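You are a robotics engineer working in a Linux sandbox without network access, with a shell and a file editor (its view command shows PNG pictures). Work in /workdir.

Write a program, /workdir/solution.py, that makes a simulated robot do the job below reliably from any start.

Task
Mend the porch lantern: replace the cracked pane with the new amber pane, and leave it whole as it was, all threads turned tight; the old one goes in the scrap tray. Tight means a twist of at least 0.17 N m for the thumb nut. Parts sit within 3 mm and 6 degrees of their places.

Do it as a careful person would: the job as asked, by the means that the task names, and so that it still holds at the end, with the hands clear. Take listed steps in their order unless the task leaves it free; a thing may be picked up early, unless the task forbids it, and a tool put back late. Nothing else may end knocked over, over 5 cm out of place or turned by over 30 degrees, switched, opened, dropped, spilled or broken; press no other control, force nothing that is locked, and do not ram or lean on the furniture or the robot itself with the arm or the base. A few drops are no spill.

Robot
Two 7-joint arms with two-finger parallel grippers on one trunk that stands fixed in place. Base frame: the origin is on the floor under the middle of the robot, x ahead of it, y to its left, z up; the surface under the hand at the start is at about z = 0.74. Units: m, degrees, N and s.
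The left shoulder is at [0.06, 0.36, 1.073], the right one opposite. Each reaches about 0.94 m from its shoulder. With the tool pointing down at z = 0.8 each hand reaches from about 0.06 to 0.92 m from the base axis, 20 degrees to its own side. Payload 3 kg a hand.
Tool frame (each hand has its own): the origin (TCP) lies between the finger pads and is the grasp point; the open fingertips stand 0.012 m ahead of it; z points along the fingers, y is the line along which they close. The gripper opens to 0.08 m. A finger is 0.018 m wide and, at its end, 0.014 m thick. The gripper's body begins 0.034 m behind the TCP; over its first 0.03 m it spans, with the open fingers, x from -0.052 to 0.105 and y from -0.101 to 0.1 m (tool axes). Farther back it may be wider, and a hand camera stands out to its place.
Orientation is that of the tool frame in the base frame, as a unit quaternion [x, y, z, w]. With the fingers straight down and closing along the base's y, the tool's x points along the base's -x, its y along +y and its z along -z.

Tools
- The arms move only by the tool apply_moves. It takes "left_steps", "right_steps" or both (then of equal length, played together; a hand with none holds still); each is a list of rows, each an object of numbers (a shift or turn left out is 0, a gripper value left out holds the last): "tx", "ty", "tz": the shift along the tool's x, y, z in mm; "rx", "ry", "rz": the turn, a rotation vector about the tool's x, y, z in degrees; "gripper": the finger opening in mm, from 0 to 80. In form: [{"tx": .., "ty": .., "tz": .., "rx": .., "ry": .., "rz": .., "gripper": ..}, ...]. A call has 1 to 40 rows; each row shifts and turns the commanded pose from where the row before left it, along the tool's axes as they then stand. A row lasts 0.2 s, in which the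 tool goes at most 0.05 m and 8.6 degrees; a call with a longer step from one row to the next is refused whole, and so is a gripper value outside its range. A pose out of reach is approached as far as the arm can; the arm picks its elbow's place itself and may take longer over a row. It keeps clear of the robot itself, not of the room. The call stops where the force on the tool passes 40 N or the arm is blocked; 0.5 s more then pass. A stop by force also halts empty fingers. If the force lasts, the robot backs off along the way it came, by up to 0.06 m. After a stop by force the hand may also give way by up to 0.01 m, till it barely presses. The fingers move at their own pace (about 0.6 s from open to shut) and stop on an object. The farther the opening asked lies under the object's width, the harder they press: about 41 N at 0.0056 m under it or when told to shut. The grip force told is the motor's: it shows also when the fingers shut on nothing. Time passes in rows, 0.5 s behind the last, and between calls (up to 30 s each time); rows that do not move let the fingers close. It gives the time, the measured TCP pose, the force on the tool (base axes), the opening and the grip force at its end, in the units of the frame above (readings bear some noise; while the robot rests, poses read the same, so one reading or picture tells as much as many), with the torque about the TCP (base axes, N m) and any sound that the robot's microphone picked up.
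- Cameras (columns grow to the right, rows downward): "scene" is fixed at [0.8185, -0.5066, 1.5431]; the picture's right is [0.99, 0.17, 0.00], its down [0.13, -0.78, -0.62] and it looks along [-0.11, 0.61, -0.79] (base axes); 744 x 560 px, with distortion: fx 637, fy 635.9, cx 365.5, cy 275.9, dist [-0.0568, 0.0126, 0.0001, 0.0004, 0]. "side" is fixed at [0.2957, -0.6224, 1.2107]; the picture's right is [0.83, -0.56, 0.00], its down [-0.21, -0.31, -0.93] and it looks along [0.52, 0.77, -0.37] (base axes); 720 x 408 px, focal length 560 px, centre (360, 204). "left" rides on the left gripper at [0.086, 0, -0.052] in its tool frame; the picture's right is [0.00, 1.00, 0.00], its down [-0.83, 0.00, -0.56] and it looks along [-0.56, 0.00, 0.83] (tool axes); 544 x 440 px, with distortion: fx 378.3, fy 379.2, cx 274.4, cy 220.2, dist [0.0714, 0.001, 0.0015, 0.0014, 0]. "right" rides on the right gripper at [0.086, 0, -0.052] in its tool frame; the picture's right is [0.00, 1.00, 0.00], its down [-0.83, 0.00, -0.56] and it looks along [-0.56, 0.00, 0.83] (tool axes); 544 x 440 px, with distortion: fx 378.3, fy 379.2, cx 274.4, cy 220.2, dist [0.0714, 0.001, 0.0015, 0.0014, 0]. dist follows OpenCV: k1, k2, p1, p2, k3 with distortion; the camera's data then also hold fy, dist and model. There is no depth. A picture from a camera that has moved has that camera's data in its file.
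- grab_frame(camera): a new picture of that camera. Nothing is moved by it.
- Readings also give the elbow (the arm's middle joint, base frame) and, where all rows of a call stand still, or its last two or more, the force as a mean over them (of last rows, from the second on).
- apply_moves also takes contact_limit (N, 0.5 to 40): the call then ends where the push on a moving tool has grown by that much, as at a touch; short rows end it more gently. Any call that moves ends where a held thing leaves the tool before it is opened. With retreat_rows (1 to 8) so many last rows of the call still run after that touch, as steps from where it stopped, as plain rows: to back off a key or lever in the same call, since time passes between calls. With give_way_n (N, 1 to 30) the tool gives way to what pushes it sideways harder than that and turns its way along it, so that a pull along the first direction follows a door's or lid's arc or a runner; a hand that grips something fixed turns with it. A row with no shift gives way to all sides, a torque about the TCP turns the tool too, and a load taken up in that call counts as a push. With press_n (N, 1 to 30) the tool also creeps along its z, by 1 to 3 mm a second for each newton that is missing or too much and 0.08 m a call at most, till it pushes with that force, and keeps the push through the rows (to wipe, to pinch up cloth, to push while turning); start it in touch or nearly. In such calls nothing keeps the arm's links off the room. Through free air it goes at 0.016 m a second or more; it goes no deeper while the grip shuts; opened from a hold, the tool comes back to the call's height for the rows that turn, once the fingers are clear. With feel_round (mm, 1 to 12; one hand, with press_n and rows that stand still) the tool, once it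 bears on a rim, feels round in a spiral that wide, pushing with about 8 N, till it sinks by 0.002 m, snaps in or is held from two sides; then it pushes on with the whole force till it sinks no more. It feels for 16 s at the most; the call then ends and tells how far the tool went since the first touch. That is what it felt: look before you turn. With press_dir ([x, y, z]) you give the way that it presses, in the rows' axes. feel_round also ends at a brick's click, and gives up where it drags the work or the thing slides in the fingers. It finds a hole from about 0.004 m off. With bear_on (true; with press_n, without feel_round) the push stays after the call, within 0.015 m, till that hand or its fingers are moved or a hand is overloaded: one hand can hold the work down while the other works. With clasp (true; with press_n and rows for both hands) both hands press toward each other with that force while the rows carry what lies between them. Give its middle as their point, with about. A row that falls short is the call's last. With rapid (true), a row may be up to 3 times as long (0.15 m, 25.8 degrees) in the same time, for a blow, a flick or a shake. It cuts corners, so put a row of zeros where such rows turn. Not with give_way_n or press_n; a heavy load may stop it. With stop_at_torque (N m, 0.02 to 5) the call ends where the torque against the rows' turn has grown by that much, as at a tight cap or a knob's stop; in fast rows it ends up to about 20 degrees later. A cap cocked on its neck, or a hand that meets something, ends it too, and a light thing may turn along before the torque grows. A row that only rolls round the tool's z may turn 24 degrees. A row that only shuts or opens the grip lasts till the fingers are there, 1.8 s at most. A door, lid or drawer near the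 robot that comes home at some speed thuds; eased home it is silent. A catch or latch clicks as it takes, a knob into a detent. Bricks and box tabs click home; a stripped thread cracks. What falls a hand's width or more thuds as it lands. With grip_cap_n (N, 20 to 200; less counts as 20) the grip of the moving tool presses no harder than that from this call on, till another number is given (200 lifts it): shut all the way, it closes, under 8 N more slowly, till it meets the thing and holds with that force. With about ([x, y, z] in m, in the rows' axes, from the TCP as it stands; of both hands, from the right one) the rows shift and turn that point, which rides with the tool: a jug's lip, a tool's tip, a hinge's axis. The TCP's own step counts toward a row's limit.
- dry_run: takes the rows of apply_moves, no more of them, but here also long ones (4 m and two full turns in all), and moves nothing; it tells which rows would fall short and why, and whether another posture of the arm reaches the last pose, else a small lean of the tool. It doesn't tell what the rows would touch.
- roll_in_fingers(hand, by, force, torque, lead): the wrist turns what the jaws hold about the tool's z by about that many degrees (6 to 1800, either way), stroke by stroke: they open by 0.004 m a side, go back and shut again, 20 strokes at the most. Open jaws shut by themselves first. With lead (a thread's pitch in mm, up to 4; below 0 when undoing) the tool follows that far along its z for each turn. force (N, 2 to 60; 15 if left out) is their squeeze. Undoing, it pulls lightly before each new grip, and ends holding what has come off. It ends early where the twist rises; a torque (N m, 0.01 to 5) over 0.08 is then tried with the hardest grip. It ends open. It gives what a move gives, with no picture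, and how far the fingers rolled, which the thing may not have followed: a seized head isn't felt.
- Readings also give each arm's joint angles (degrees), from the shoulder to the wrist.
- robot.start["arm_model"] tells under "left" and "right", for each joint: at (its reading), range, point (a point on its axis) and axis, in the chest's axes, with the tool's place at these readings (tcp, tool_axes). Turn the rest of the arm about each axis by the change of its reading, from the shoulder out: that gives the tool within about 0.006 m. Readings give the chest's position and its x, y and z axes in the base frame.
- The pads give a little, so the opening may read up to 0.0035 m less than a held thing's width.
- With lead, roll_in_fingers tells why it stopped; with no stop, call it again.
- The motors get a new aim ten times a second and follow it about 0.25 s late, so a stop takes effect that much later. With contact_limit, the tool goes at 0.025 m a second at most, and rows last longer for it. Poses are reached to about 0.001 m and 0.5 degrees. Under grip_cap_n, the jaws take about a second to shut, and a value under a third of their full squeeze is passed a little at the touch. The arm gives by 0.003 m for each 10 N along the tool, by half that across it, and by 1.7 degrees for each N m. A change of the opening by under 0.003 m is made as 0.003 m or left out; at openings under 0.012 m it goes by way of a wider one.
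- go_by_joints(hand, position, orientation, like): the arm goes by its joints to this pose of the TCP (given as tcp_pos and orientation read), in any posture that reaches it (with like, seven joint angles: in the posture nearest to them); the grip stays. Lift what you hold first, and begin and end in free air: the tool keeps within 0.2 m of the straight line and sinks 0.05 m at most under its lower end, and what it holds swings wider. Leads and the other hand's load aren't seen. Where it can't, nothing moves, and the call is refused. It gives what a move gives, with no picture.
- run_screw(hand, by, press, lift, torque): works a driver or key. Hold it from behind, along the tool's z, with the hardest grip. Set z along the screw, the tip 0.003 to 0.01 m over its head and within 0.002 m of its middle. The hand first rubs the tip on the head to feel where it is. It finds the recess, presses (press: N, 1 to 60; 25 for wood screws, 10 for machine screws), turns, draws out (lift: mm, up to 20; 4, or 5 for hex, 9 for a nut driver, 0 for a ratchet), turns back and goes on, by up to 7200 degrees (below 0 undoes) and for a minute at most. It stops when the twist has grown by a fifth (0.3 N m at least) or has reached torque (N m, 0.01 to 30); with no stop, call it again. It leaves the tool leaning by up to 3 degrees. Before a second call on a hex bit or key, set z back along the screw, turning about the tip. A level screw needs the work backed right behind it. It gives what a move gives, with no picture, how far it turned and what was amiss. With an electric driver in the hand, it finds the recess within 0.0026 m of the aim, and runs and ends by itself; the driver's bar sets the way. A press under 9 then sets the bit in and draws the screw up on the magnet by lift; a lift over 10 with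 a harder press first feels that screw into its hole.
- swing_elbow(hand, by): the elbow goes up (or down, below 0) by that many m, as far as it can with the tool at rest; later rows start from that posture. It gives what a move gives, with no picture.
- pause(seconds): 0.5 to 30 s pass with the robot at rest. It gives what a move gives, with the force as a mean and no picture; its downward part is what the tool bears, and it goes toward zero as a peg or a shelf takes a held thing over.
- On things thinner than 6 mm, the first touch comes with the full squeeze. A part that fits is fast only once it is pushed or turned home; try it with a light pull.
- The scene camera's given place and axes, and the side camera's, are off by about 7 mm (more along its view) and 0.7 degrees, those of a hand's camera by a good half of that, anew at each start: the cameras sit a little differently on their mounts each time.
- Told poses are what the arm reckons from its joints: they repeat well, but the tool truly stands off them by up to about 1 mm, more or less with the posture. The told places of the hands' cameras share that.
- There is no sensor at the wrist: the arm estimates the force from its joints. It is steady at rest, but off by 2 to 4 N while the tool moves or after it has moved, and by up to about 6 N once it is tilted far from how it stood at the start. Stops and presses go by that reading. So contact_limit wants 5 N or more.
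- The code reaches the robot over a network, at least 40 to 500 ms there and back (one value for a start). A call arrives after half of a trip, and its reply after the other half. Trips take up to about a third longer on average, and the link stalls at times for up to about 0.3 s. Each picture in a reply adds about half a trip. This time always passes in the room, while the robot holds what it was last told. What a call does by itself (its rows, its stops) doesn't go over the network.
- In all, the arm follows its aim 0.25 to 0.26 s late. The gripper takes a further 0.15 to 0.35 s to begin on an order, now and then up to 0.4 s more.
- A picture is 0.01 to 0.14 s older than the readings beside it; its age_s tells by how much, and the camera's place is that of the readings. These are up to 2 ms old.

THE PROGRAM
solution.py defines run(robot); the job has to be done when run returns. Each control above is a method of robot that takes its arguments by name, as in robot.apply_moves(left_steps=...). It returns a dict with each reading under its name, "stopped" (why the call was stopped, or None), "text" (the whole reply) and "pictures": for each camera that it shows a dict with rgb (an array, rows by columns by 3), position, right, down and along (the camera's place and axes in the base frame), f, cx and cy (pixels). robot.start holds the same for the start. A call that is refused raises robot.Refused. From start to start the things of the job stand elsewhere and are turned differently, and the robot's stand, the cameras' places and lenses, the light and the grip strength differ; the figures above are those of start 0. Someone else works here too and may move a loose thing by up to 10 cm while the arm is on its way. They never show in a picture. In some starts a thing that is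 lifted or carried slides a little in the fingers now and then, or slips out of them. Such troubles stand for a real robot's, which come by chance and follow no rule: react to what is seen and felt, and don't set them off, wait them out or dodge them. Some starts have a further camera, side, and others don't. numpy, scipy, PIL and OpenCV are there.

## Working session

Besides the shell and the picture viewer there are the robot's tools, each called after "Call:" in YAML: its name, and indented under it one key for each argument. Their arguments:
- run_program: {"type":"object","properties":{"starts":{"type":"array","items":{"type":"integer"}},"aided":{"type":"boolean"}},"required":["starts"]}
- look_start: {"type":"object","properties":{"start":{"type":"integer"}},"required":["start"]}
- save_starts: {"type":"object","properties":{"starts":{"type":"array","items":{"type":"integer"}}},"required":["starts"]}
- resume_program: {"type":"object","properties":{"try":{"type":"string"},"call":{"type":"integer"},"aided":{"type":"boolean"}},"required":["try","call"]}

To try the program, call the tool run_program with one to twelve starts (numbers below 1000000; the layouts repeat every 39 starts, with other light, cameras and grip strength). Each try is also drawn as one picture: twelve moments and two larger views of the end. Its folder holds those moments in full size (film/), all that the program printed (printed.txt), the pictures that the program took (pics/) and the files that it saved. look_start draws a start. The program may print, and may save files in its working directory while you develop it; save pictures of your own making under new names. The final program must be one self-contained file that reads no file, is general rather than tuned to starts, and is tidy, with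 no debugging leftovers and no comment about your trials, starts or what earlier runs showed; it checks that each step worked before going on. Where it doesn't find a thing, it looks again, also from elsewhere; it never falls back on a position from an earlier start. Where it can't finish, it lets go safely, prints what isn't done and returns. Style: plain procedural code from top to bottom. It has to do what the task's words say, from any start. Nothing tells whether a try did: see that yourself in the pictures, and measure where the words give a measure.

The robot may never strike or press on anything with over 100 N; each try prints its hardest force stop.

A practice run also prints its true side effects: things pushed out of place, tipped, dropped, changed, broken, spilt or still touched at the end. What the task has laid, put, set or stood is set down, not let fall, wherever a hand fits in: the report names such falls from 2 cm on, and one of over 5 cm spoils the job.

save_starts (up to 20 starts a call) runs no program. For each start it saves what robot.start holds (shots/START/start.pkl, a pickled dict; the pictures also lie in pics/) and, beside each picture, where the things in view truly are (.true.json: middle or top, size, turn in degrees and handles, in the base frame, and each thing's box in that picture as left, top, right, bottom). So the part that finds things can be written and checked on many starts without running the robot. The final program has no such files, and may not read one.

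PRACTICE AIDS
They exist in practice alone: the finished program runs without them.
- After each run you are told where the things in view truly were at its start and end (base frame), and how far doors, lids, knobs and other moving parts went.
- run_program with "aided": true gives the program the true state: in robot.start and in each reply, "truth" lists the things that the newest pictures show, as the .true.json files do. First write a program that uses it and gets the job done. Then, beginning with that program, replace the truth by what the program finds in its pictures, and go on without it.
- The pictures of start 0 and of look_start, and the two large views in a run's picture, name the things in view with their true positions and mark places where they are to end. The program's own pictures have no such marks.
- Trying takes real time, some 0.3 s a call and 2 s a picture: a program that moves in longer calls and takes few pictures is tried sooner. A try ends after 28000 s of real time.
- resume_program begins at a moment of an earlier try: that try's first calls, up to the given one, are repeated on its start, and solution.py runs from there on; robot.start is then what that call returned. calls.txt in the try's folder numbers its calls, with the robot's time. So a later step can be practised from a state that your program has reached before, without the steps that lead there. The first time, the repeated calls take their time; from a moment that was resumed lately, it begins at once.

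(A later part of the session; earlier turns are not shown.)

```bash
cd /workdir && cat src/vision.py src/things.py
```

```text
# Cameras

def mounted(view, mount):
    """The view with its camera shifted and turned by the error of its mount."""
    position, axes = view["told"]
    return dict(view, position=position + axes @ mount[:3], axes=axes @ rotation(mount[3:]))


def developed(shot, mount):
    """A hand camera's picture above the fingers, white-balanced and smoothed; the mount may be None if unknown."""
    rgb = shot["rgb"][:330].astype(np.float32)
    grey = np.ptp(rgb, axis=2) < 0.22 * rgb.max(axis=2)
    cast = rgb[grey].mean(axis=0) if grey.mean() > 0.05 else np.ones(3, np.float32)
    axes = Rotation.from_matrix(np.column_stack([shot["right"], shot["down"], shot["along"]])).as_matrix()
    lens = np.array([[shot["f"], 0, shot["cx"]], [0, shot.get("fy", shot["f"]), shot["cy"]], [0, 0, 1]])
    view = {"rgb": cv2.GaussianBlur(rgb * (cast.mean() / cast), (0, 0), 0.7), "lens": lens,
            "dist": np.array(shot.get("dist", np.zeros(5)), float), "told": (np.array(shot["position"]), axes),
            "slack": 0.006 if mount is None else 0.0}
    return mounted(view, np.zeros(6) if mount is None else mount)


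def project(view, points):
    local = (points - view["position"]) @ view["axes"]
    x, y = np.moveaxis(local[..., :2] / np.maximum(local[..., 2:], 0.001), -1, 0)
    k1, k2, p1, p2, k3 = view["dist"]
    r2 = np.minimum(x * x + y * y, 2.0)
    swell = 1 + r2 * (k1 + r2 * (k2 + r2 * k3))
    bent = [x * swell + 2 * p1 * x * y + p2 * (r2 + 2 * x * x), y * swell + p1 * (r2 + 2 * y * y) + 2 * p2 * x * y]
    return np.stack(bent, axis=-1) * np.diag(view["lens"])[:2] + view["lens"][:2, 2]


def ray(view, pixel):
    flat = cv2.undistortPoints(np.array([[pixel]], float), view["lens"], view["dist"]).ravel()
    return view["axes"] @ np.append(flat, 1.0)


def on_level(view, pixel, z):
    way = ray(view, pixel)
    return view["position"] + way * (z - view["position"][2]) / way[2]


def sample(view, pixels):
    """Colours at a 2-d array of pixels, NaN outside the picture."""
    return cv2.remap(view["rgb"], pixels.astype(np.float32), None, cv2.INTER_LINEAR, borderValue=(np.nan,) * 3)


def patch(view, middle, first, second, half, cell):
    """The picture as it falls on a rectangle in the room, and that rectangle's points."""
    a, b = (np.arange(-round(size / cell), round(size / cell) + 1) * cell for size in half)
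    points = middle + a[:, None, None] * np.asarray(first) + b[None, :, None] * np.asarray(second)
    return sample(view, project(view, points)), points


def tint(rgb):
    """Warmth (0 for grey, 1 for no blue) and hue (0 for red, 1 for yellow)."""
    red, green, blue = np.moveaxis(np.nan_to_num(rgb), -1, 0)
    return (red - blue) / np.maximum(np.maximum(red, green), 30), (green - blue) / np.maximum(red - blue, 1)


# Outlines: rows of a point, the edge's direction, and 1, -1 or 0 for more, less or any glow on its left

GLOW = np.array([1.0, 0.2, -0.6], np.float32)


def polygon(corners, z, shade, spacing=0.004):
    rows = []
    for start, end in zip(np.array(corners), np.roll(corners, -1, axis=0)):
        length = np.linalg.norm(end - start)
        count = max(round(length / spacing), 1)
        rows += [[*start + (end - start) * (k + 0.5) / count, z, *(end - start) / length, 0, shade] for k in range(count)]
    return np.array(rows)


def box(length, width, z, shade, middle=(0, 0), spacing=0.004):
    corners = np.array([[-1, -1], [1, -1], [1, 1], [-1, 1]]) * (length / 2, width / 2) + middle
    return polygon(corners, z, shade, spacing)


def circle(radius, z, shade, count=24):
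    return np.array([[*radius * heading(a)[:2], z, *heading(a + 90), shade] for a in np.arange(count) * 360 / count])


def placed(outline, pose):
    axes = turn(pose[3])
    return np.column_stack([outline[:, :3] @ axes.T + pose[:3], outline[:, 3:6] @ axes.T, outline[:, 6]])


def edges(view, outline, reach):
    """For each outline point: the strongest edge nearby, its normal, whether there is one, and whether it is in view."""
    pixels = project(view, outline[:, :3])
    along = project(view, outline[:, :3] + 0.0005 * outline[:, 3:6]) - pixels
    along /= np.linalg.norm(along, axis=1, keepdims=True) + 1e-9
    across = along[:, ::-1] * (1, -1)
    steps = np.arange(-2 * reach - 2, 2 * reach + 3) / 2
    line = pixels[:, None] + steps[:, None] * across[:, None]
    profile = np.mean([sample(view, line + k * along[:, None]) for k in (-1.5, 0, 1.5)], axis=0)
    shown = np.isfinite(profile).all(axis=(1, 2))
    slope, steps, shade = np.nan_to_num(profile[:, 4:] - profile[:, :-4]), steps[2:-2], outline[:, 6:]
    strength = np.where(shade == 0, np.sqrt((slope ** 2).mean(axis=2)), shade * (slope @ GLOW))
    before, peak, after = strength[:, :-2], strength[:, 1:-1], strength[:, 2:]
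    merit = np.where((peak >= before) & (peak > after) & (peak > 2.5), np.sqrt(np.abs(peak)), 0)
    best = np.arange(len(outline)), np.argmax(merit * np.exp(-(steps[1:-1] / reach) ** 2), axis=1)
    bend = np.minimum(before[best] - 2 * peak[best] + after[best], -1e-6)
    offset = steps[1:-1][best[1]] + np.clip((before[best] - after[best]) / bend / 4, -0.5, 0.5)
    return pixels + offset[:, None] * across, across, shown & (merit[best] > 0), shown


def misses(view, outline, marks):
    pixels, across, found, _ = marks
    return ((project(view, outline[:, :3]) - pixels) * across).sum(axis=1) * found


def fit(view, outline, pose, slack):
    """The pose (x, y, z, yaw) laid on the picture's edges, and the share of the outline that they bear out."""
    level, scale = pose[2], np.array([0.001, 0.001, 0.001, 1.0])
    for reach in (6, 3, 2):
        marks = edges(view, placed(outline, pose), reach)

        def cost(change):
            trial = pose + change * scale
            miss = misses(view, placed(outline, trial), marks)
            return np.concatenate([miss / np.sqrt(1 + (3 * miss / reach) ** 2), [(trial[2] - level) / slack], 0.03 * change])

        pose = pose + least_squares(cost, np.zeros(4), max_nfev=15).x * scale
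    close = marks[2] & (np.abs(misses(view, placed(outline, pose), marks)) < 1.0)
    return pose, close.sum() / max(marks[3].sum(), 0.6 * len(outline))


def candidates(view, outline, guess, reach, swing, count, cell=0.002):
    """The poses within reach and swing of the guess at which the outline best matches the picture's edges."""
    size, rim = int(reach / cell) + 1, int(np.linalg.norm(outline[:, :2], axis=1).max() / cell) + 2
    slopes, fields = {}, {}
    for z in set(outline[:, 2]):
        flat = patch(view, guess[:3] + z * UP, (1, 0, 0), (0, 1, 0), [(size + rim) * cell] * 2, cell / 2)[0]
        flat = cv2.GaussianBlur(flat, (5, 5), 1.0)
        slopes[z] = [np.nan_to_num(slope[::2, ::2]) for slope in np.gradient(flat, axis=(0, 1))]
    yaws = guess[3] + np.arange(-swing, swing + 1, 2.0)
    scores = np.zeros((len(yaws), 2 * size + 1, 2 * size + 1), np.float32)
    for score, yaw in zip(scores, yaws):
        for z, (x, y, _, dx, dy, _, shade) in zip(outline[::2, 2], placed(outline[::2], np.array([0, 0, 0, yaw]))):
            key = z, round(np.degrees(np.arctan2(dy, dx)) / 15) % 24, shade
            if key not in fields:
                cos, sin, _ = heading(key[1] * 15).astype(np.float32)
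                across, along = cos * slopes[z][1] - sin * slopes[z][0], cos * slopes[z][0] + sin * slopes[z][1]
                along = np.abs(along).mean(axis=2)
                across = np.maximum(shade * (across @ GLOW), 0) if shade else np.abs(across).mean(axis=2)
                fields[key] = np.maximum(across - along, 0) / (across + along + 1.5)
            row, column = rim + round(x / cell), rim + round(y / cell)
            score += fields[key][row:row + 2 * size + 1, column:column + 2 * size + 1]
    poses = []
    for _ in range(count):
        layer, row, column = np.unravel_index(np.argmax(scores), scores.shape)
        poses.append(np.array([guess[0] + (row - size) * cell, guess[1] + (column - size) * cell, guess[2], yaws[layer]]))
        scores[max(layer - 4, 0):layer + 5, max(row - 2, 0):row + 3, max(column - 2, 0):column + 3] = 0
    return poses


def match(view, outline, guess, reach, swing, slack=0.0002):
    """The best fit near the guess; slack is how unsure its height is."""
    levels = np.arange(-int(slack / 0.003), int(slack / 0.003) + 1) * 0.006
    fits = [fit(view, outline, pose, slack) for level in levels
            for pose in candidates(view, outline, guess + (0, 0, level, 0), reach, swing, 4)]
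    return max(fits, key=lambda found: found[1])


def solve_mount(views, outline, poses):
    """The error of the camera's mount that brings several views of the standing lantern into accord."""
    scale = np.array([0.003, 0.003, 0.006, 0.35, 0.35, 0.35, 0.001, 0.001, 1.0])
    values = np.append(np.zeros(6), np.mean(poses, axis=0)[[0, 1, 3]])
    for spread in (20.0, 1.0, 0.6):
        marks = [edges(view, placed(outline, pose), 2) for view, pose in zip(views, poses)]

        def cost(change):
            trial = values + change * scale
            shape = placed(outline, np.insert(trial[6:], 2, POST_TOP))
            miss = np.concatenate([misses(mounted(view, trial[:6]), shape, mark) for view, mark in zip(views, marks)])
            return np.concatenate([miss / np.sqrt(1 + (miss / spread) ** 2), 1.5 * (trial / scale)[:6]])

        values = values + least_squares(cost, np.zeros(9)).x * scale
        views, poses = [mounted(view, values[:6]) for view in views], [np.insert(values[6:], 2, POST_TOP)] * len(views)
    return values[:6], poses[0]


# The things of the job, as the cameras see them

SEARCH = 0.16  # how far round a guess a thing is looked for
CRACKED = 0.02  # the share of dark lines from which a pane counts as cracked
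STUDS = np.array([[-SIDE, SIDE], [SIDE, -SIDE]])
ROOF = np.vstack([box(0.1286, 0.1286, 0.003, 0), circle(0.036, 0.004, 0, 32), circle(0.017, 0.047, 0)])
ROOF_WITH_NUTS = np.vstack([ROOF] + [placed(circle(0.01185, 0.018, 1), at(stud, 0, 0)) for stud in STUDS])
ROOF_WITH_HOLES = np.vstack([ROOF] + [placed(circle(0.0045, 0.004, 0, 12), at(stud, 0, 0)) for stud in STUDS])
NUT = np.vstack([circle(0.01185, 0, 1, 36), circle(0.0034, 0, -1, 12)])
PANE_TOP = np.vstack([box(PANE_W, PANE_T, 0, 1)] + [box(PANE_W, PANE_T, 0, 1, spacing=1)[1::2]] * 3)
WALL = np.vstack([box(PANE_W, PANE_T, -0.001, 1, (0, SIDE), 0.006), box(0.018, 0.018, 0, 0, (SIDE, SIDE), 0.002)])
FRAME = np.vstack([placed(WALL, at((0, 0), 0, yaw)) for yaw in (0, 90, 180, 270)])
TRAY = np.vstack([box(0.154, 0.123, 0.025, -1), box(0.16, 0.13, 0.025, 1), box(0.15, 0.119, 0.004, 1)])
STAND = box(0.11, 0.06, 0.03, 0, spacing=0.003)


def ring(view, middle, radius):
    """The colours in view on a level circle."""
    points = middle + radius * np.array([[heading(angle) for angle in range(0, 360, 15)]])
    colours = sample(view, project(view, points))[0]
    return colours[np.isfinite(colours[:, 0])]


def warm_share(colours):
    return np.mean(tint(colours)[0] > 0.28) if colours.size else 0.5


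def see_roof(view, guess, slack=0.0002):
    """The roof's pose, turned so that its holes lie at STUDS and as near to the guess as that allows."""
    pose, share = match(view, ROOF, guess, SEARCH, 45, max(slack, view["slack"]))
    if share < 0.6 or warm_share(ring(view, pose[:3] + 0.004 * UP, 0.044)) > 0.4:
        return None
    marks = np.ones(2)
    for quarter in (0, 1):
        for hole in STUDS:
            middle = pose[:3] + turn(pose[3] + 90 * quarter) @ at(hole, 0.004)
            spot, around = ring(view, middle, 0.0028), ring(view, middle, 0.015)
            if len(spot) and len(around):
                marks[quarter] = max(marks[quarter], np.abs(spot - np.median(around, axis=0)).mean())
    return at(pose, pose[2], wrap(pose[3] + 90 * (marks[1] > 2.5 * marks[0] + 2), guess[3], 180))


def see_held_roof(view, guess):
    """The pose of the roof in the fingers, which may have slid down from the guess."""
    fits = [fit(view, ROOF_WITH_HOLES, guess - (0, 0, slide, 0), 0.002) for slide in np.arange(5) * 0.002]
    pose, share = fit(view, ROOF_WITH_HOLES, max(fits, key=lambda found: found[1])[0], 0.002)
    return pose if share > 0.42 else None


def see_frame(view, guess):
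    """The pose of the open lantern's top."""
    pose, share = match(view, FRAME, guess, SEARCH, 44)
    return pose if share > 0.45 else None


def see_tray(view, guess):
    pose, share = match(view, TRAY, guess, SEARCH, 90)
    return pose if share > 0.4 and warm_share(ring(view, pose[:3] + 0.025 * UP, 0.059)) < 0.45 else None


def see_pane_top(view, guesses):
    top, share = max((fit(view, PANE_TOP, guess, 0.0002) for guess in guesses), key=lambda found: found[1])
    strip = patch(view, top[:3], heading(top[3]), UP, (0.035, 0), 0.002)[0]
    return top if share > 0.45 and warm_share(strip[np.isfinite(strip[..., 0])]) > 0.7 else None


def see_new_pane(view, guess):
    """The pose of the top edge of the pane in its stand, and then the pane's lean."""
    best, warmest = None, 0.0
    for stand in candidates(view, STAND, at(guess, TABLE, guess[3]), SEARCH, 90, 16):
        stand, share = fit(view, STAND, stand, 0.0002)
        across = heading(stand[3] + 90)
        guesses = [at(stand[:3] + off * across, TABLE + 0.127, stand[3]) for off in (-0.006, 0, 0.006)]
        top = see_pane_top(view, guesses) if share > 0.6 else None
        if top is not None:
            lean = np.degrees((top - stand)[:3] @ across / PANE_H)
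            face = patch(view, top[:3] - 0.02 * UP, heading(top[3]), UP, (0.035, 0), 0.002)[0]
            warmth = share + np.median(tint(face)[0])
            if abs(lean) < 4.5 and warmth > warmest:
                best, warmest = np.append(top, lean), warmth
    return best


def see_nut(view, guess, slack=0.0002):
    """The pose of a level nut's top."""
    pose, share = match(view, NUT, guess, 0.008, 0, slack)
    return pose if share > 0.6 and warm_share(ring(view, pose[:3], 0.008)) > 0.75 else None


def blobs(view, mask, z):
    """Middle, width and length of each compact patch of the mask, were it at that height."""
    mask = cv2.morphologyEx(mask.astype(np.uint8), cv2.MORPH_OPEN, np.ones((3, 3)))
    found = []
    for rim in cv2.findContours(mask, cv2.RETR_EXTERNAL, cv2.CHAIN_APPROX_NONE)[0]:
        hull = cv2.moments(cv2.convexHull(rim))
        whole = rim.min() > 0 and (rim.max(axis=0) < np.flip(mask.shape) - 1).all()
        if whole and hull["m00"] > 15 and cv2.contourArea(rim) > 0.75 * hull["m00"]:
            middle = on_level(view, (hull["m10"] / hull["m00"], hull["m01"] / hull["m00"]), z)
            pixel = (middle - view["position"]) @ view["axes"][:, 2] / view["lens"][0, 0]
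            found.append((middle, *(np.sort(cv2.minAreaRect(rim)[1]) + 1) * pixel))
    return found


def see_stud(view, guess):
    """The top of a bare stud that stands out of the roof."""
    for middle, width, length in blobs(view, tint(view["rgb"])[0] > 0.28, (ROOF_TOP + STUD_TOP) / 2):
        if apart(middle, guess) < 0.005 and 0.004 < width < 0.009 and length < 0.015:
            return at(middle, STUD_TOP)
    return None


def see_nuts_on(view, level):
    """The middles of the nuts that lie on that level, flat or on their rims."""
    warmth, hue = tint(view["rgb"])
    return [middle for middle, width, length in blobs(view, (warmth > 0.33) & (hue > 0.59), level + 0.009)
            if 0.0125 < width < 0.031 and 0.021 < length < 0.036 and warm_share(ring(view, middle, 0.021)) < 0.55]


def see_cracks(view, middle, yaw):
    """The share of dark lines in the upright pane that faces along the yaw, or None if there is no pane."""
    face = patch(view, middle, heading(yaw + 90), UP, (0.022, 0.025), 0.0005)[0]
    glow = face @ GLOW
    if not np.isfinite(glow).all() or np.mean(tint(face)[0] > 0.5) < 0.6:
        return None
    return np.mean(glow < 0.85 * cv2.GaussianBlur(glow, (0, 0), 10))


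def see_pane_tip(view, position, axes):
    """The line of sight, in the tool's frame, to the lower corner of the pane in the fingers."""
    near_edge = position + np.array([[PANE_W / 2, 0, 0.04], [PANE_W / 2, 0, 0.18]]) @ axes.T
    (column, row), (top_column, top_row) = project(view, near_edge)
    rows = np.arange(row, max(top_row, 1), -0.25)
    columns = np.interp(rows, (top_row, row), (top_column, column))[:, None] + np.arange(-16, 16.1, 0.25)
    strip = sample(view, np.dstack([columns, np.broadcast_to(rows[:, None], columns.shape)]))
    chroma = strip[..., 0] - strip[..., 2]
    peak = np.median(chroma[:40].max(axis=1))
    labels = cv2.connectedComponents((chroma > peak / 2).astype(np.uint8))[1]
    pane = labels == labels[0, np.argmax(chroma[0])]
    last = np.flatnonzero(pane.any(axis=1))[-1]
    end = slice(last - 24, last - 7)
    if peak < 30 or not 24 < last < len(rows) - 1 or not 4 < pane[end].sum(axis=1).mean() / 4 < 11:
        return None
    return (view["position"] - position) @ axes, ray(view, (columns[end][pane[end]].mean(), rows[last])) @ axes


def see_clearance(view, middle):
    """Points of the table round the middle, and how far each lies from anything but bare table."""
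    flat, points = patch(view, at(middle, TABLE), (1, 0, 0), (0, 1, 0), (0.3, 0.3), 0.002)
    light = cv2.GaussianBlur(np.log(flat.mean(axis=2) + 15), (5, 5), 1.0)
    bare = (np.hypot(*np.gradient(light)) < 0.04) & (np.abs(tint(flat)[0]) < 0.2)
    return points, cv2.distanceTransform(np.pad(bare, 1).astype(np.uint8), cv2.DIST_L2, 5)[1:-1, 1:-1] * 0.002
```

```bash
cd /workdir && sed -n 1,400p src/job.py
```

```text
# Looking and grasping

def picture(hand):
    return developed(state["robot"].grab_frame(camera=hand)["pictures"][hand], state["mounts"].get(hand))


def look(hand, point, yaw, height, angle=28.0):
    """A picture of the point from that height above it, the line of sight at that angle to the vertical."""
    height = max(height, safe_height(hand) + 0.052 - point[2])
    yaw = handy_yaw(hand, point, yaw)
    back = height * np.tan(np.radians(angle)) - 0.086
    travel(hand, point[:3] + (height - 0.052) * UP - back * heading(yaw), yaw)
    return picture(hand)


def seek(hand, see, guess, name, height=0.17):
    """Finds a thing where it is thought to be, else from higher up, from another side and round about."""
    aside = -60 if hand == "left" else 60
    for attempt, (yaw, *by) in enumerate([(0, 0, 0), (0, 0, 0), (aside, 0, 0), (0, -0.18, 0), (0, 0, 0.2), (0, 0, -0.2),
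                                          (0, 0.12, 0), (-aside, 0, 0)]):
        middle = at(guess[:2] + by, *guess[2:])
        found = see(look(hand, middle, yaw, 0.36 if attempt else height), middle)
        if found is not None and (attempt or apart(found, middle) > 0.03):
            found = see(look(hand, found, 0, height), found)
        if found is not None:
            return found
    raise RuntimeError(name + " is not to be seen")


def free_place(hand, wish, radius, shun=None):
    """The nearest place to the wish with bare table round it, within reach and well away from what is to be shunned."""
    for yaw in (0, -60, 60):
        points, clearance = see_clearance(look(hand, at(wish, TABLE), yaw, 0.4, 24), wish)
        x, y = points[..., 0], points[..., 1]
        good = (clearance > radius) & (np.abs(apart((x, y), SHOULDER[hand]) - 0.545) < 0.225)
        if shun is not None:
            good &= apart((x, y), shun) > ELBOW_ROOM + 0.01
        if good.any():
            return points[good][np.argmin(apart((x[good], y[good]), wish))][:2]
    raise RuntimeError("there is no free place on the table")


def grasp(hand, see, pose, hold, opening, widths, above):
    """Takes a last look from just above and grips as hold(pose) says. Gives the thing's pose, or None on a miss."""
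    position, yaw, lean = hold(pose)
    along = pointing_down(yaw, lean)[:, 2]
    if travel(hand, position - above * along, yaw, opening):
        return None
    before, pose = pose, see(picture(hand), pose)
    if pose is None or apart(pose, before) > 0.012:
        return None
    position, yaw, lean = hold(pose)
    if settle(hand, position - min(above, 0.04) * along, yaw, lean) and not move(hand, position, yaw, lean, contact_limit=10):
        if widths[0] < grip(hand, 0) < widths[1]:
            return pose
    let_go(hand, opening)
    return None


def set_down(hand, position, yaw, opening, lean=UPRIGHT):
    """Lowers what is held till it rests on the table, and lets go."""
    if not travel(hand, position + 0.03 * UP, yaw) and holding(hand):
        move(hand, position - 0.006 * UP, yaw, lean, contact_limit=8)
    elif holding(hand):
        shift(hand, (position[2] - 0.006 - tool(hand)[0][2]) * UP, contact_limit=8)
    arrived = holding(hand)
    let_go(hand, opening)
    return arrived


# The lantern as a whole

def find_lantern(hand):
    """The roof looks the same after half a turn, but a lantern that has turned with a nut has left that stud in place."""
    studs = [stud_place(index, 0) for index in (0, 1)]
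    pose = seek(hand, see_roof if state["roofed"] else see_frame, state["lantern"], "the lantern")
    state["lantern"] = at(pose, POST_TOP, pose[3])
    if any(apart(stud_place(1 - index, 0), studs[index]) < 0.02 for index in (0, 1)):
        state["lantern"][3] += 180
    return state["lantern"]


def over_roof(point):
    return np.abs((point - state["lantern"][:3]) @ turn(state["lantern"][3]))[:2].max() < 0.066


def stud_place(index, z):
    return at(state["lantern"][:3] + turn(state["lantern"][3]) @ at(STUDS[index], 0), z)


def pane_place(lantern, z):
    """The pose of the pane to be changed, at that height, with the yaw pointing into the lantern."""
    yaw = lantern[3] + state["side"]
    return at(lantern[:3] - SIDE * heading(yaw), z, yaw)


def calibrate(hand):
    """Finds the error of the hand camera's mount by circling over the lantern."""
    sense = 1 if hand == "right" else -1
    for _ in range(3):
        lantern, views, poses = find_lantern(hand), [], []
        for yaw, rise, aside in ((-45, 0, 0), (0, 0, 0), (90, 0, 0), (180, 0, 0), (90, 0.1, -0.07), (0, 0.1, -0.07)):
            travel(hand, at(lantern, TABLE + 0.245 + rise) + aside * heading(sense * yaw + 45), sense * yaw)
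            view = picture(hand)
            pose, share = match(view, ROOF_WITH_NUTS, lantern, 0.02, 4, max(view["slack"], 0.002))
            if share > 0.55:
                views.append(view)
                poses.append(pose)
        if len(views) > 4:
            mount, pose = solve_mount(views, ROOF_WITH_NUTS, poses)
            if max(apart(fit(mounted(view, mount), ROOF_WITH_NUTS, pose, 0.0002)[0], pose) for view in views) < 0.0012:
                state["mounts"][hand], state["lantern"] = mount, pose
                return
    raise RuntimeError("the " + hand + " camera's pictures do not agree")


def grasp_knob(hand, roof, yaw):
    return grasp(hand, lambda *where: see_roof(*where, 0.002), roof,
                 lambda pose: (pose[:3] + KNOB * UP, yaw, UPRIGHT), 64, (0.03, 0.036), 0.05)


def move_lantern(goal):
    """Turns the lantern by its knob and then carries it just over the table, or slides it if no nut holds the roof.

    The jaws close along the way, so that it cannot swing over in them if its foot drags.
    """
    hand = min(SHOULDER, key=lambda name: max(apart(SHOULDER[name], goal), apart(SHOULDER[name], state["lantern"])))
    lift = 0.007 if any(state["screwed"]) else 0.0
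    for _ in range(7):
        lantern = find_lantern(hand)
        swing = wrap(goal[3] - lantern[3])
        if apart(lantern, goal) < 0.003 and abs(swing) < 2.5:
            return
        place, yaw = lantern, mid_yaw(hand, lantern) - swing / 2
        if abs(swing) < 25:
            place, yaw = goal, wrap(bearing(lantern, goal) + 90, yaw, 180)
        if grasp_knob(hand, lantern, yaw) is not None:
            height = tool(hand)[0][2] + lift
            if not shift(hand, lift * UP, step=0.004):
                settle(hand, at(place, height), yaw + swing, within=0.001, step=0.012)
            shift(hand, -lift * UP, step=0.003)
            here, yaw_now, _ = tool(hand)
            state["lantern"] = at(here, POST_TOP, lantern[3] + yaw_now - yaw)
            let_go(hand, 64)
    raise RuntimeError("the lantern could not be moved")


def keep_lantern_near(hand):
    lantern, work = find_lantern(hand), state["work"]
    if apart(lantern, work) > 0.05 or abs(wrap(lantern[3] - work[3])) > 40:
        move_lantern(work)


def inspect_pane(hand):
    """Looks at the pane to be changed from outside."""
    pane = pane_place(state["lantern"], SEAT + PANE_H / 2)
    view = look(hand, pane[:3] + 0.015 * UP, pane[3], 0.22, 38)
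    return view, see_cracks(view, pane[:3] - PANE_T / 2 * heading(pane[3]), pane[3])


def bring_lantern_near():
    rest("right")
    rest("left")
    hand = nearest_hand(find_lantern("left"))
    calibrate(hand)
    home = state["home"] = state["lantern"]
    wish = home[0] - 0.235, np.clip(home[1] - 0.02, -0.05, 0.1)
    state["work"] = at(free_place(hand, wish, 0.095), POST_TOP, home[3])
    move_lantern(state["work"])
    calibrate("right")
    calibrate("left")


def find_cracked_pane():
    """Finds the cracked side and turns it to the middle of the table, where a pane that slips is safest."""
    facing = wrap(state["lantern"][3], 0, 90) - state["lantern"][3]
    for side in facing + np.array([0, -90, 90, 180] * 2):
        state["side"] = side
        hand = "right" if 45 < wrap(state["lantern"][3] + side) < 135 else "left"
        find_lantern(hand)
        cracks = inspect_pane(hand)[1]
        if cracks is not None and cracks > CRACKED:
            state["work"][3] = 180 - side
            move_lantern(state["work"])
            return
    raise RuntimeError("no pane looks cracked")


def put_lantern_back():
    home = state["home"]
    hand = nearest_hand(home)
    points, clearance = see_clearance(look(hand, at(home, TABLE), 0, 0.33, 12), home)
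    if clearance[len(points) // 2, len(points) // 2] < 0.05:
        home = at(free_place(hand, home, 0.07), *home[2:])
    move_lantern(home)


# The thumb nuts

def stroke_ends(place):
    middle = mid_yaw("left", place)
    return middle - STROKE / 2, middle + STROKE / 2


def grasp_nut_on_stud(index, top, yaw):
    """Grips the nut on that stud, whose top is at that height. Gives where the grip is."""
    height = max(NUT_GRIP, top + 0.002)
    for _ in range(3):
        nut = grasp("left", see_nut, at(stud_place(index, top), top, 0),
                    lambda pose: (at(pose, height), yaw, UPRIGHT), 34, (0.02, 0.025), 0.05)
        if nut is not None:
            return at(nut, height)
        find_lantern("left")
    raise RuntimeError("a nut could not be gripped on its stud")


def lantern_turn():
    """Lets go of the nut and sees by how much the lantern has turned along with it."""
    before = state["lantern"][3]
    let_go("left", 31)
    return wrap(find_lantern("left")[3] - before)


def regrip_nut(place, yaw):
    grip("left", 31)
    spin("left", yaw - tool("left")[1])
    move("left", place, yaw)
    if not 0.02 < grip("left", 0) < 0.025:
        raise RuntimeError("the fingers have lost the nut on its stud")


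def run_nut(place, degrees):
    """Turns the gripped nut on its thread in quick strokes, anticlockwise if degrees is above 0."""
    sense, left = np.sign(degrees), abs(degrees)
    start = stroke_ends(place)[0 if sense > 0 else 1]
    for _ in range(int(left / STROKE) + 6):
        if abs(tool("left")[1] - start) > 10:
            regrip_nut(place, start)
        if sense < 0:
            shift("left", -0.002 * UP)
        first = tool("left")[1]
        spin("left", sense * min(left, STROKE), stop_at_torque=0.3)
        done = abs(tool("left")[1] - first)
        left -= done
        place = at(place, np.clip(place[2] + sense * done * 2e-6, NUT_GRIP, NUT_GRIP + 0.002))
        if left < 10:
            return place
    raise RuntimeError("a nut binds on its thread")


def lift_nut_off(place):
    """Turns the gripped nut off the last of its thread under a light pull and lifts it till the stud shows bare."""
    for _ in range(4):
        regrip_nut(place, stroke_ends(place)[0])
        shift("left", 0.0016 * UP)
        play("left", [{"rz": -8, "tz": -0.04}] * (STROKE // 8))
        shift("left", 0.024 * UP, step=0.004)
        if holding("left") and see_stud(picture("left"), place) is None:
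            move("left", place, contact_limit=12)
            if holding("left"):
                continue
        return
    raise RuntimeError("a nut will not come off its stud")


def unscrew(index):
    """Leaves the nut from that stud in the fingers, unless it slips out."""
    start = stroke_ends(stud_place(index, 0))[0]
    for rate in (4, 8, 24):
        grasp_nut_on_stud(index, NUT_TOP, start)
        shift("left", -0.003 * UP)
        spin("left", 60, rate)
        loosened = 60 - lantern_turn()
        if loosened > 30:
            break
    else:
        raise RuntimeError("a nut will not come loose")
    place = run_nut(grasp_nut_on_stud(index, NUT_TOP, start), THREAD - loosened - 170)
    lift_nut_off(place)
    state["screwed"][index] = False


def parking_place(lantern):
    return free_place("left", state["work"][:2] + (-0.01, 0.24), 0.055, lantern)


def park_nut(hand, place):
    """False if the nut slips out on the way."""
    arrived = holding(hand) and set_down(hand, at(place, TABLE + 0.015), 0, 40)
    state["nut"] = tool(hand)[0][:2]
    return arrived


def nuts_on_roof():
    """The nuts that lie loose on the roof."""
    lantern = find_lantern("left")
    fixed = [stud_place(index, 0) for index in (0, 1) if state["screwed"][index]]
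    return [nut for yaw in (0, -180) for nut in see_nuts_on(look("left", lantern, yaw, 0.22, 20), ROOF_TOP)
            if over_roof(nut) and all(apart(nut, stud) > 0.015 for stud in fixed)]


def grasp_loose_nut(hand, nut, height, yaw, opening):
    def see(view, guess):
        return min(see_nuts_on(view, nut[2] - 0.009), key=lambda found: apart(found, guess), default=None)

    return grasp(hand, see, nut, lambda found: (at(found, height), yaw, UPRIGHT), opening, (0.012, 0.029), 0.06)


def clear_roof():
    """Moves any nut that has dropped on the roof to the table."""
    for _ in range(6):
        nuts = nuts_on_roof()
        if not nuts:
            return
        place = parking_place(state["lantern"])
        yaw = handy_yaw("left", nuts[0], bearing(nuts[0], state["lantern"]), 180)
        nut = grasp_loose_nut("left", nuts[0], NUT_GRIP, yaw, 40)
        if nut is not None:
            stud = min((stud_place(index, NUT_GRIP + 0.002) for index in (0, 1)), key=lambda top: apart(top, nut))
            if apart(stud, nut) < 0.011:
                lift_nut_off(stud)
            park_nut("left", place)
    raise RuntimeError("a dropped nut could not be taken off the roof")


def take_nuts_off():
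    for index in (0, 1):
        keep_lantern_near("left")
        place = parking_place(state["lantern"])
        unscrew(index)
        if not park_nut("left", place):
            clear_roof()
        state["parked"].append(state["nut"])


def within_reach(nut):
    return apart(nut, SHOULDER["left"]) < 0.78 and nut[1] > -0.28


def find_nut():
    """A nut on the table, looked for where it was last and then all round the lantern."""
    lantern = state["lantern"]
    views = [(place, 0) for place in [state["nut"]] + state["parked"]]
    for distances in ((0.13, 0.13, 0.13, 0.13), (0.33, 0.28, 0.33, 0.22)):
        views += [(lantern[:3] - distance * heading(yaw), yaw) for yaw, distance in zip((-90, 0, 90, 180), distances)]
    for place, yaw in views:
        view = look("left" if place[1] > -0.1 else "right", at(place, TABLE), yaw, 0.36, 18)
        for nut in sorted(see_nuts_on(view, TABLE), key=lambda nut: apart(nut, place)):
            sight = on_level(view, project(view, nut), ROOF_TOP)
            if not over_roof(sight) and nut[0] < state["home"][0] + 0.12 and 0.06 < apart(nut, lantern) < 0.55:
                return nut
    raise RuntimeError("a nut is not to be seen")


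def tip_nut_over(nut):
    """Lays down a nut that stands on its rim and is gripped across it."""
    yaw = tool("left")[1]
    shift("left", 0.008 * UP)
    lean = np.array([0, -42.0, 0])
    move("left", at(nut, TABLE + 0.023), yaw, lean)
    move("left", at(nut, TABLE + 0.017), yaw, lean, contact_limit=8)
    let_go("left", 44)


def centre_nut(nut):
    """Grips a nut on the table from two sides in turn. True if it is then level and centred in the fingers."""
    yaw = handy_yaw("left", nut, bearing(nut, state["lantern"]), span=105)
    if grasp_loose_nut("left", nut, TABLE + 0.015, yaw - 45, 44) is None:
        return False
    widths = [reading("left", "gripper_width")]
    for swing in (90, -90):
        grip("left", 36)
        spin("left", swing)
        widths.append(grip("left", 0))
        if min(widths) > 0.019:
            return True
        if widths[-1] > 0.019:
            tip_nut_over(tool("left")[0])
            return False
    let_go("left", 44)
    return False


def fetch_nut():
    """Leaves a nut in the left hand. One that lies by the lantern or out of reach is first put somewhere handier."""
    work = state["work"]
    for _ in range(12):
        nut = find_nut()
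        state["nut"] = nut[:2]
        if apart(nut, state["lantern"]) < ELBOW_ROOM:
            away = nut + (ELBOW_ROOM + 0.03) * heading(bearing(nut, state["lantern"]))
            move_lantern(at(free_place(nearest_hand(away), away[:2], 0.09, nut), *work[2:]))
        hand = "left" if within_reach(nut) else "right"
        if hand == "right" or apart(state["lantern"], work) > 0.06 and apart(nut, work) < ELBOW_ROOM + 0.005:
            place = parking_place(work) if hand == "left" else free_place("left", work[:2] - (0.1, 0.18), 0.04, work)
            yaw = handy_yaw(hand, nut, bearing(nut, state["lantern"]))
            if grasp_loose_nut(hand, nut, TABLE + 0.015, yaw, 44) is not None and not park_nut(hand, place):
                clear_roof()
```

```bash
cd /workdir && sed -n 400,900p src/job.py
```

```text
                clear_roof()
        elif apart(state["lantern"], work) > 0.06:
            move_lantern(work)
        elif centre_nut(nut):
            return
    raise RuntimeError("a nut could not be picked up")


def start_nut(index):
    """Sets a nut on that stud and gives it its first turn. True if it then sits there."""
    fetch_nut()
    start = stroke_ends(stud_place(index, 0))[1]
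    stud = None
    for _ in range(3):
        guess = stud_place(index, STUD_TOP)
        travel("left", at(guess, OVER_LANTERN), start)
        stud = see_stud(picture("left"), guess)
        if stud is not None or not holding("left"):
            break
        find_lantern("left")
    if stud is None and holding("left"):
        raise RuntimeError("a stud is not to be seen")
    if not holding("left") or not settle("left", at(stud, STUD_TOP + 0.024), start, within=0.0005) or not holding("left"):
        park_nut("left", state["nut"])
        return False
    move("left", at(stud, STUD_TOP + 0.006), start, contact_limit=8)
    if holding("left") and tool("left")[0][2] > STUD_TOP + 0.0135:
        feel_round("left", 3)
    if holding("left"):
        shift("left", -0.002 * UP)
        spin("left", -90, 6)
    state["nut"] = stud[:2]
    if abs(lantern_turn()) > 20:
        raise RuntimeError("a nut has jammed on its stud")
    top = at(stud_place(index, 0), NUT_TOP + 0.006, 0)
    nut = see_nut(look("left", top, -90, 0.12), top)
    return nut is not None and apart(nut, top) < 0.004


def tighten(index):
    """Screws the nut down till the lantern turns along with it or the fingers keep slipping, both past the twist asked for."""
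    start, stops = stroke_ends(stud_place(index, 0))[1], 0
    run_nut(grasp_nut_on_stud(index, NUT_TOP + 0.0058, start), -(THREAD - 90 - 120))
    lantern_turn()
    for _ in range(16):
        grasp_nut_on_stud(index, NUT_TOP, start - 90)
        shift("left", -0.003 * UP)
        stops += spin("left", -45, 3, stop_at_torque=0.22)
        spin("left", -20, 2)
        if lantern_turn() < -8 or stops > 7:
            top = at(stud_place(index, 0), NUT_TOP, 0)
            nut = see_nut(look("left", top, -90, 0.12), top, 0.0029)
            return nut is not None and nut[2] < NUT_TOP + 0.0015
    return False


def put_nuts_on():
    for index in (1, 0):
        for _ in range(8):
            keep_lantern_near("left")
            if start_nut(index):
                break
            clear_roof()
        else:
            raise RuntimeError("a nut would not go on its stud")
        if not tighten(index):
            raise RuntimeError("a nut would not go tight on the roof")
        state["screwed"][index] = True


# The roof

def find_roof():
    """The roof on the lantern, seated or not, or on the table."""
    roof, lantern = state["roof"], state["lantern"]
    if apart(roof, lantern) < 0.13:
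        found = see_roof(look("right", lantern, 0, 0.2), at(lantern, POST_TOP + 0.006, roof[3]), 0.006)
        if found is not None:
            return found
    return seek("right", see_roof, at(roof, TABLE, roof[3]), "the roof")


def park_roof():
    place = state["roof place"]
    outward = handy_yaw("right", place, bearing(place, state["lantern"]))
    for _ in range(7):
        roof = state["roof"] = find_roof()
        if roof[2] < TABLE + 0.01 and apart(roof, place) < 0.02:
            return
        yaw = outward if roof[2] > TABLE + 0.01 else handy_yaw("right", roof, bearing(roof, state["lantern"]))
        if grasp_knob("right", roof, yaw) is not None:
            if shift("right", 0.02 * UP, step=0.005) and not holding("right"):
                let_go("right", 64)
                continue
            set_down("right", at(place, TABLE + KNOB), outward, 64)
            state["roof"] = at(tool("right")[0], TABLE, roof[3] + tool("right")[1] - yaw)
    raise RuntimeError("the roof could not be set aside")


def take_roof_off():
    keep_lantern_near("right")
    state["roof"] = state["lantern"]
    state["roof place"] = free_place("right", state["work"][:2] + (-0.08, -0.185), 0.08, state["lantern"])
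    park_roof()
    state["roofed"] = False


def roof_is_seated(roof):
    if abs(roof[2] - POST_TOP) > 0.002:
        return False
    state["lantern"] = at(roof, POST_TOP, wrap(roof[3], state["lantern"][3], 180))
    for index in (0, 1):
        stud = stud_place(index, STUD_TOP)
        if see_stud(look("right", stud, 90, 0.12, 20), stud) is None:
            return False
    return True


def put_roof_on():
    for _ in range(6):
        roof = state["roof"] = find_roof()
        if roof_is_seated(roof):
            state["roofed"] = True
            return
        lantern = find_lantern("right") if roof[2] < TABLE + 0.01 else state["lantern"]
        first = handy_yaw("right", roof, bearing(roof, lantern)) if roof[2] < TABLE + 0.01 else 90
        roof = grasp_knob("right", roof, first)
        if roof is None:
            continue
        twist = roof[3] - first
        yaw = wrap(lantern[3] - twist, first, 180)
        travel("right", at(lantern, OVER_LANTERN), yaw)
        here = tool("right")[0]
        state["roof"] = at(here, POST_TOP, yaw + twist)
        if holding("right"):
            gripped = at(here, here[2] - KNOB, tool("right")[1] + twist)
            held = see_held_roof(picture("right"), gripped)
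            held = gripped if held is None else held
            goal = lantern[:3] + here - held[:3]
            yaw = tool("right")[1] + wrap(lantern[3] - held[3], 0, 180)
            if settle("right", goal + 0.018 * UP, yaw, within=0.0005):
                move("right", goal - 0.004 * UP, yaw, contact_limit=8)
                if holding("right") and tool("right")[0][2] > goal[2] + 0.004:
                    feel_round("right", 4)
        if holding("right") and tool("right")[0][2] > goal[2] + 0.016:
            shift("right", -0.04 * UP, contact_limit=8)
        let_go("right", 64)
    raise RuntimeError("the roof would not go on")


# The panes

def held_pane(hand, foot):
    """The middle of the held pane's lower edge in the tool's frame; foot is where it was at the grip."""
    position, yaw, _ = tool(hand)
    for aside in (0.0, -0.03, 0.03, -0.06):
        if aside:
            move(hand, position + aside * heading(0), yaw)
        here, yaw_now, lean = tool(hand)
        sight = see_pane_tip(picture(hand), here, pointing_down(yaw_now, lean)) if holding(hand) else None
        if sight is not None:
            camera, way = sight
            corner = camera + way * (foot[0] + PANE_W / 2 - camera[0]) / way[0]
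            if not corner[2] > foot[2] + 0.006:
                corner = camera + way * (foot[2] - camera[2]) / way[2]
            return corner - (PANE_W / 2, 0, 0)
    return None


def lay_in_tray(hand, tray, length):
    """Stands the held pane on the tray's floor and lets it sink back on one finger till it lies flat."""
    ahead = heading(wrap(tray[3], 0, 180))
    yaw, lean = handy_yaw(hand, tray, tray[3] + 90, 180), np.array([15.0, 0, 0])
    if pointing_down(yaw, lean)[:, 2] @ ahead < 0:
        lean = -lean
    along = pointing_down(yaw, lean)[:, 2]
    across = np.cos(np.radians(15)) * ahead + np.sin(np.radians(15)) * UP
    foot = at(tray, TABLE + 0.004) + 0.067 * ahead
    settle(hand, foot - length * along + 0.045 * UP, yaw, lean, step=0.03)
    move(hand, foot - length * along - 0.006 * UP, yaw, lean, contact_limit=8)
    grip(hand, 14)
    move(hand, foot - 0.098 * along, yaw, lean, step=0.006)
    grip(hand, 70)
    for slope in np.radians([40, 50, 60, 70, 78]):
        top = foot + PANE_H * (np.cos(slope) * UP - np.sin(slope) * ahead)
        move(hand, top + 0.033 * across + 0.006 * along, yaw, lean, step=0.006)
    shift(hand, -0.008 * ahead, step=0.002)
    shift(hand, 0.08 * UP)


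def lies_in_tray(hand, tray):
    view = look(hand, tray, 0, 0.28)
    floor = patch(view, tray[:3] + 0.006 * UP, heading(tray[3]), heading(tray[3] + 90), (0.077, 0.062), 0.002)[0]
    return warm_share(floor) > 0.38


def scrap_old_pane():
    hand = "right"
    tray = seek(hand, see_tray, at(state["home"][:2] + (0.02, -0.22), TABLE, 0), "the scrap tray")

    def hold(lantern):
        pane = pane_place(lantern, SEAT + PANE_H - 0.018)
        return pane[:3], handy_yaw(hand, pane, pane[3] + 90, 180), UPRIGHT

    for _ in range(5):
        find_lantern(hand)
        cracks = inspect_pane(hand)[1]
        if cracks is None or cracks < CRACKED:
            raise RuntimeError("the cracked pane is not where it was")
        if grasp(hand, see_frame, state["lantern"], hold, 24, (0.001, 0.005), 0.1) is None:
            continue
        shift(hand, (OVER_WITH_PANE - tool(hand)[0][2]) * UP, step=0.008)
        if holding(hand):
            travel(hand, at(tray, OVER_WITH_PANE), handy_yaw(hand, tray, tray[3] + 90, 180))
        if holding(hand):
            seen = see_tray(picture(hand), tray)
            tray = seek(hand, see_tray, tray, "the scrap tray") if seen is None else seen
            foot = held_pane(hand, np.array([0, 0, PANE_H - 0.018]))
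        if holding(hand):
            lay_in_tray(hand, tray, PANE_H - 0.008 if foot is None else foot[2])
        let_go(hand, 70)
        if lies_in_tray(hand, tray):
            return
    raise RuntimeError("the cracked pane is not in the tray")


def take_new_pane():
    """Draws the new pane out of its stand. Gives the middle of its lower edge in the tool's frame."""
    def hold(pane):
        yaw = wrap(pane[3], 0, 180)
        lean = np.array([pane[4] * np.sign(heading(yaw) @ heading(pane[3])), 0, 0])
        return pane[:3] + 0.024 * pointing_down(yaw, lean)[:, 2], yaw, lean

    for _ in range(5):
        pane = state["new pane"] = seek("left", see_new_pane, state["new pane"], "the new pane")
        pane = grasp("left", see_new_pane, pane, hold, 30, (0.001, 0.005), 0.075)
        if pane is not None:
            position, yaw, lean = tool("left")
            axes = pointing_down(yaw, lean)
            foot = (pane[:3] - position) @ axes + (0, 0, PANE_H)
            shift("left", -0.06 * axes[:, 2], step=0.008)
            if holding("left"):
                return foot
            let_go("left", 30)
    raise RuntimeError("the new pane could not be taken from its stand")


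def regrip_pane(length):
    """Stands the held pane on the table to set it straight and grips it anew. Gives its foot in the tool's frame."""
    place = free_place("left", state["home"][:2], 0.055, state["lantern"])
    yaw = handy_yaw("left", place, bearing(place, state["lantern"]))
    travel("left", at(place, TABLE + length + 0.03), yaw)
    move("left", at(place, TABLE + length - 0.008), yaw, contact_limit=8)
    grip("left", 13)
    settle("left", at(place, TABLE + PANE_H - 0.024), yaw)
    grip("left", 0)
    return np.array([np.nan, 0, tool("left")[0][2] - TABLE])


def lower_into_slots(foot):
    """Lines the held pane up with its slots and lowers it to its seat. False if it catches on the way."""
    for height, descend in ((STUD_TOP + 0.03, False), (POST_TOP + 0.005, True)):
        for checked in (False, True):
            slot = pane_place(state["lantern"], height)
            yaw = handy_yaw("left", slot, slot[3] - 90, 180)
            goal = slot[:3] - pointing_down(yaw) @ foot
            if descend and not checked and move("left", goal, yaw, contact_limit=7):
                return False
            if not settle("left", goal, yaw, within=0.0004) or not holding("left"):
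                return False
            if not checked:
                seen = see_frame(picture("left"), state["lantern"])
                if seen is None or apart(seen, state["lantern"]) > 0.008:
                    return False
                state["lantern"] = seen
    shift("left", -0.007 * UP, step=0.002)
    wiggle = [(0, 1), (0, -1), (0, -1), (0, 1), (1, 1), (0, -1), (0, -1), (-1, 0), (-1, 0), (0, 1), (0, 1), (1, -1)]
    play("left", [{"tx": along, "ty": 1.6 * across} for along, across in wiggle])
    if shift("left", -0.012 * UP, contact_limit=7):
        return False
    shift("left", (max(SEAT + foot[2] - 0.002, STUD_TOP - 0.032) - tool("left")[0][2]) * UP, contact_limit=12)
    return True


def pane_is_seated():
    find_lantern("left")
    view, cracks = inspect_pane("left")
    top = pane_place(state["lantern"], SEAT + PANE_H) + (0, 0, 0, 90)
    seen = see_pane_top(view, [top])
    return cracks is not None and seen is not None and abs((seen - top)[:3] @ heading(top[3] + 90)) < 0.002


def fit_new_pane():
    state["new pane"] = at(state["home"][:2] + (0, 0.16), TABLE + 0.127, 0)
    find_lantern("left")
    foot = take_new_pane()
    for attempt in range(5):
        slot = pane_place(state["lantern"], OVER_WITH_PANE)
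        travel("left", slot[:3] - 0.085 * heading(slot[3]), handy_yaw("left", slot, slot[3] - 90, 180))
        seen = held_pane("left", foot)
        if seen is not None and lower_into_slots(seen):
            let_go("left", 24)
            if pane_is_seated():
                return
            raise RuntimeError("the new pane does not sit right")
        if not holding("left"):
            let_go("left", 24)
            if pane_is_seated():
                return
            raise RuntimeError("the new pane has dropped")
        shift("left", (OVER_WITH_PANE - tool("left")[0][2]) * UP, step=0.008)
        find_lantern("left")
        foot = regrip_pane(foot[2] if seen is None else seen[2])
    raise RuntimeError("the new pane would not go into its slots")


# The job

def withdraw():
    """Sets down whatever is still held and takes both hands clear."""
    for hand in sorted(REST, key=lambda name: name != state["working"]):
        if holding(hand):
            shift(hand, (TABLE + 0.012 - tool(hand)[0][2]) * UP, contact_limit=8)
            let_go(hand, reading(hand, "gripper_width") * 1000 + 12)
        rest(hand)


def run(robot):
    state.clear()
    state.update(robot=robot, now=robot.start, mounts={}, shut={"left": False, "right": False}, working=None,
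                 lantern=np.array([0.72, 0.05, POST_TOP, 0.0]), roofed=True, screwed=[True, True], parked=[])
    steps = [bring_lantern_near, find_cracked_pane, take_nuts_off, take_roof_off, scrap_old_pane,
             fit_new_pane, put_roof_on, put_nuts_on, put_lantern_back]
    try:
        while steps:
            steps[0]()
            steps.pop(0)
        print("The lantern is mended.")
    except (RuntimeError, robot.Refused) as trouble:
        print(f"Stopped, as {trouble}. Not done:", ", ".join(step.__name__.replace("_", " ") for step in steps))
    withdraw()
```

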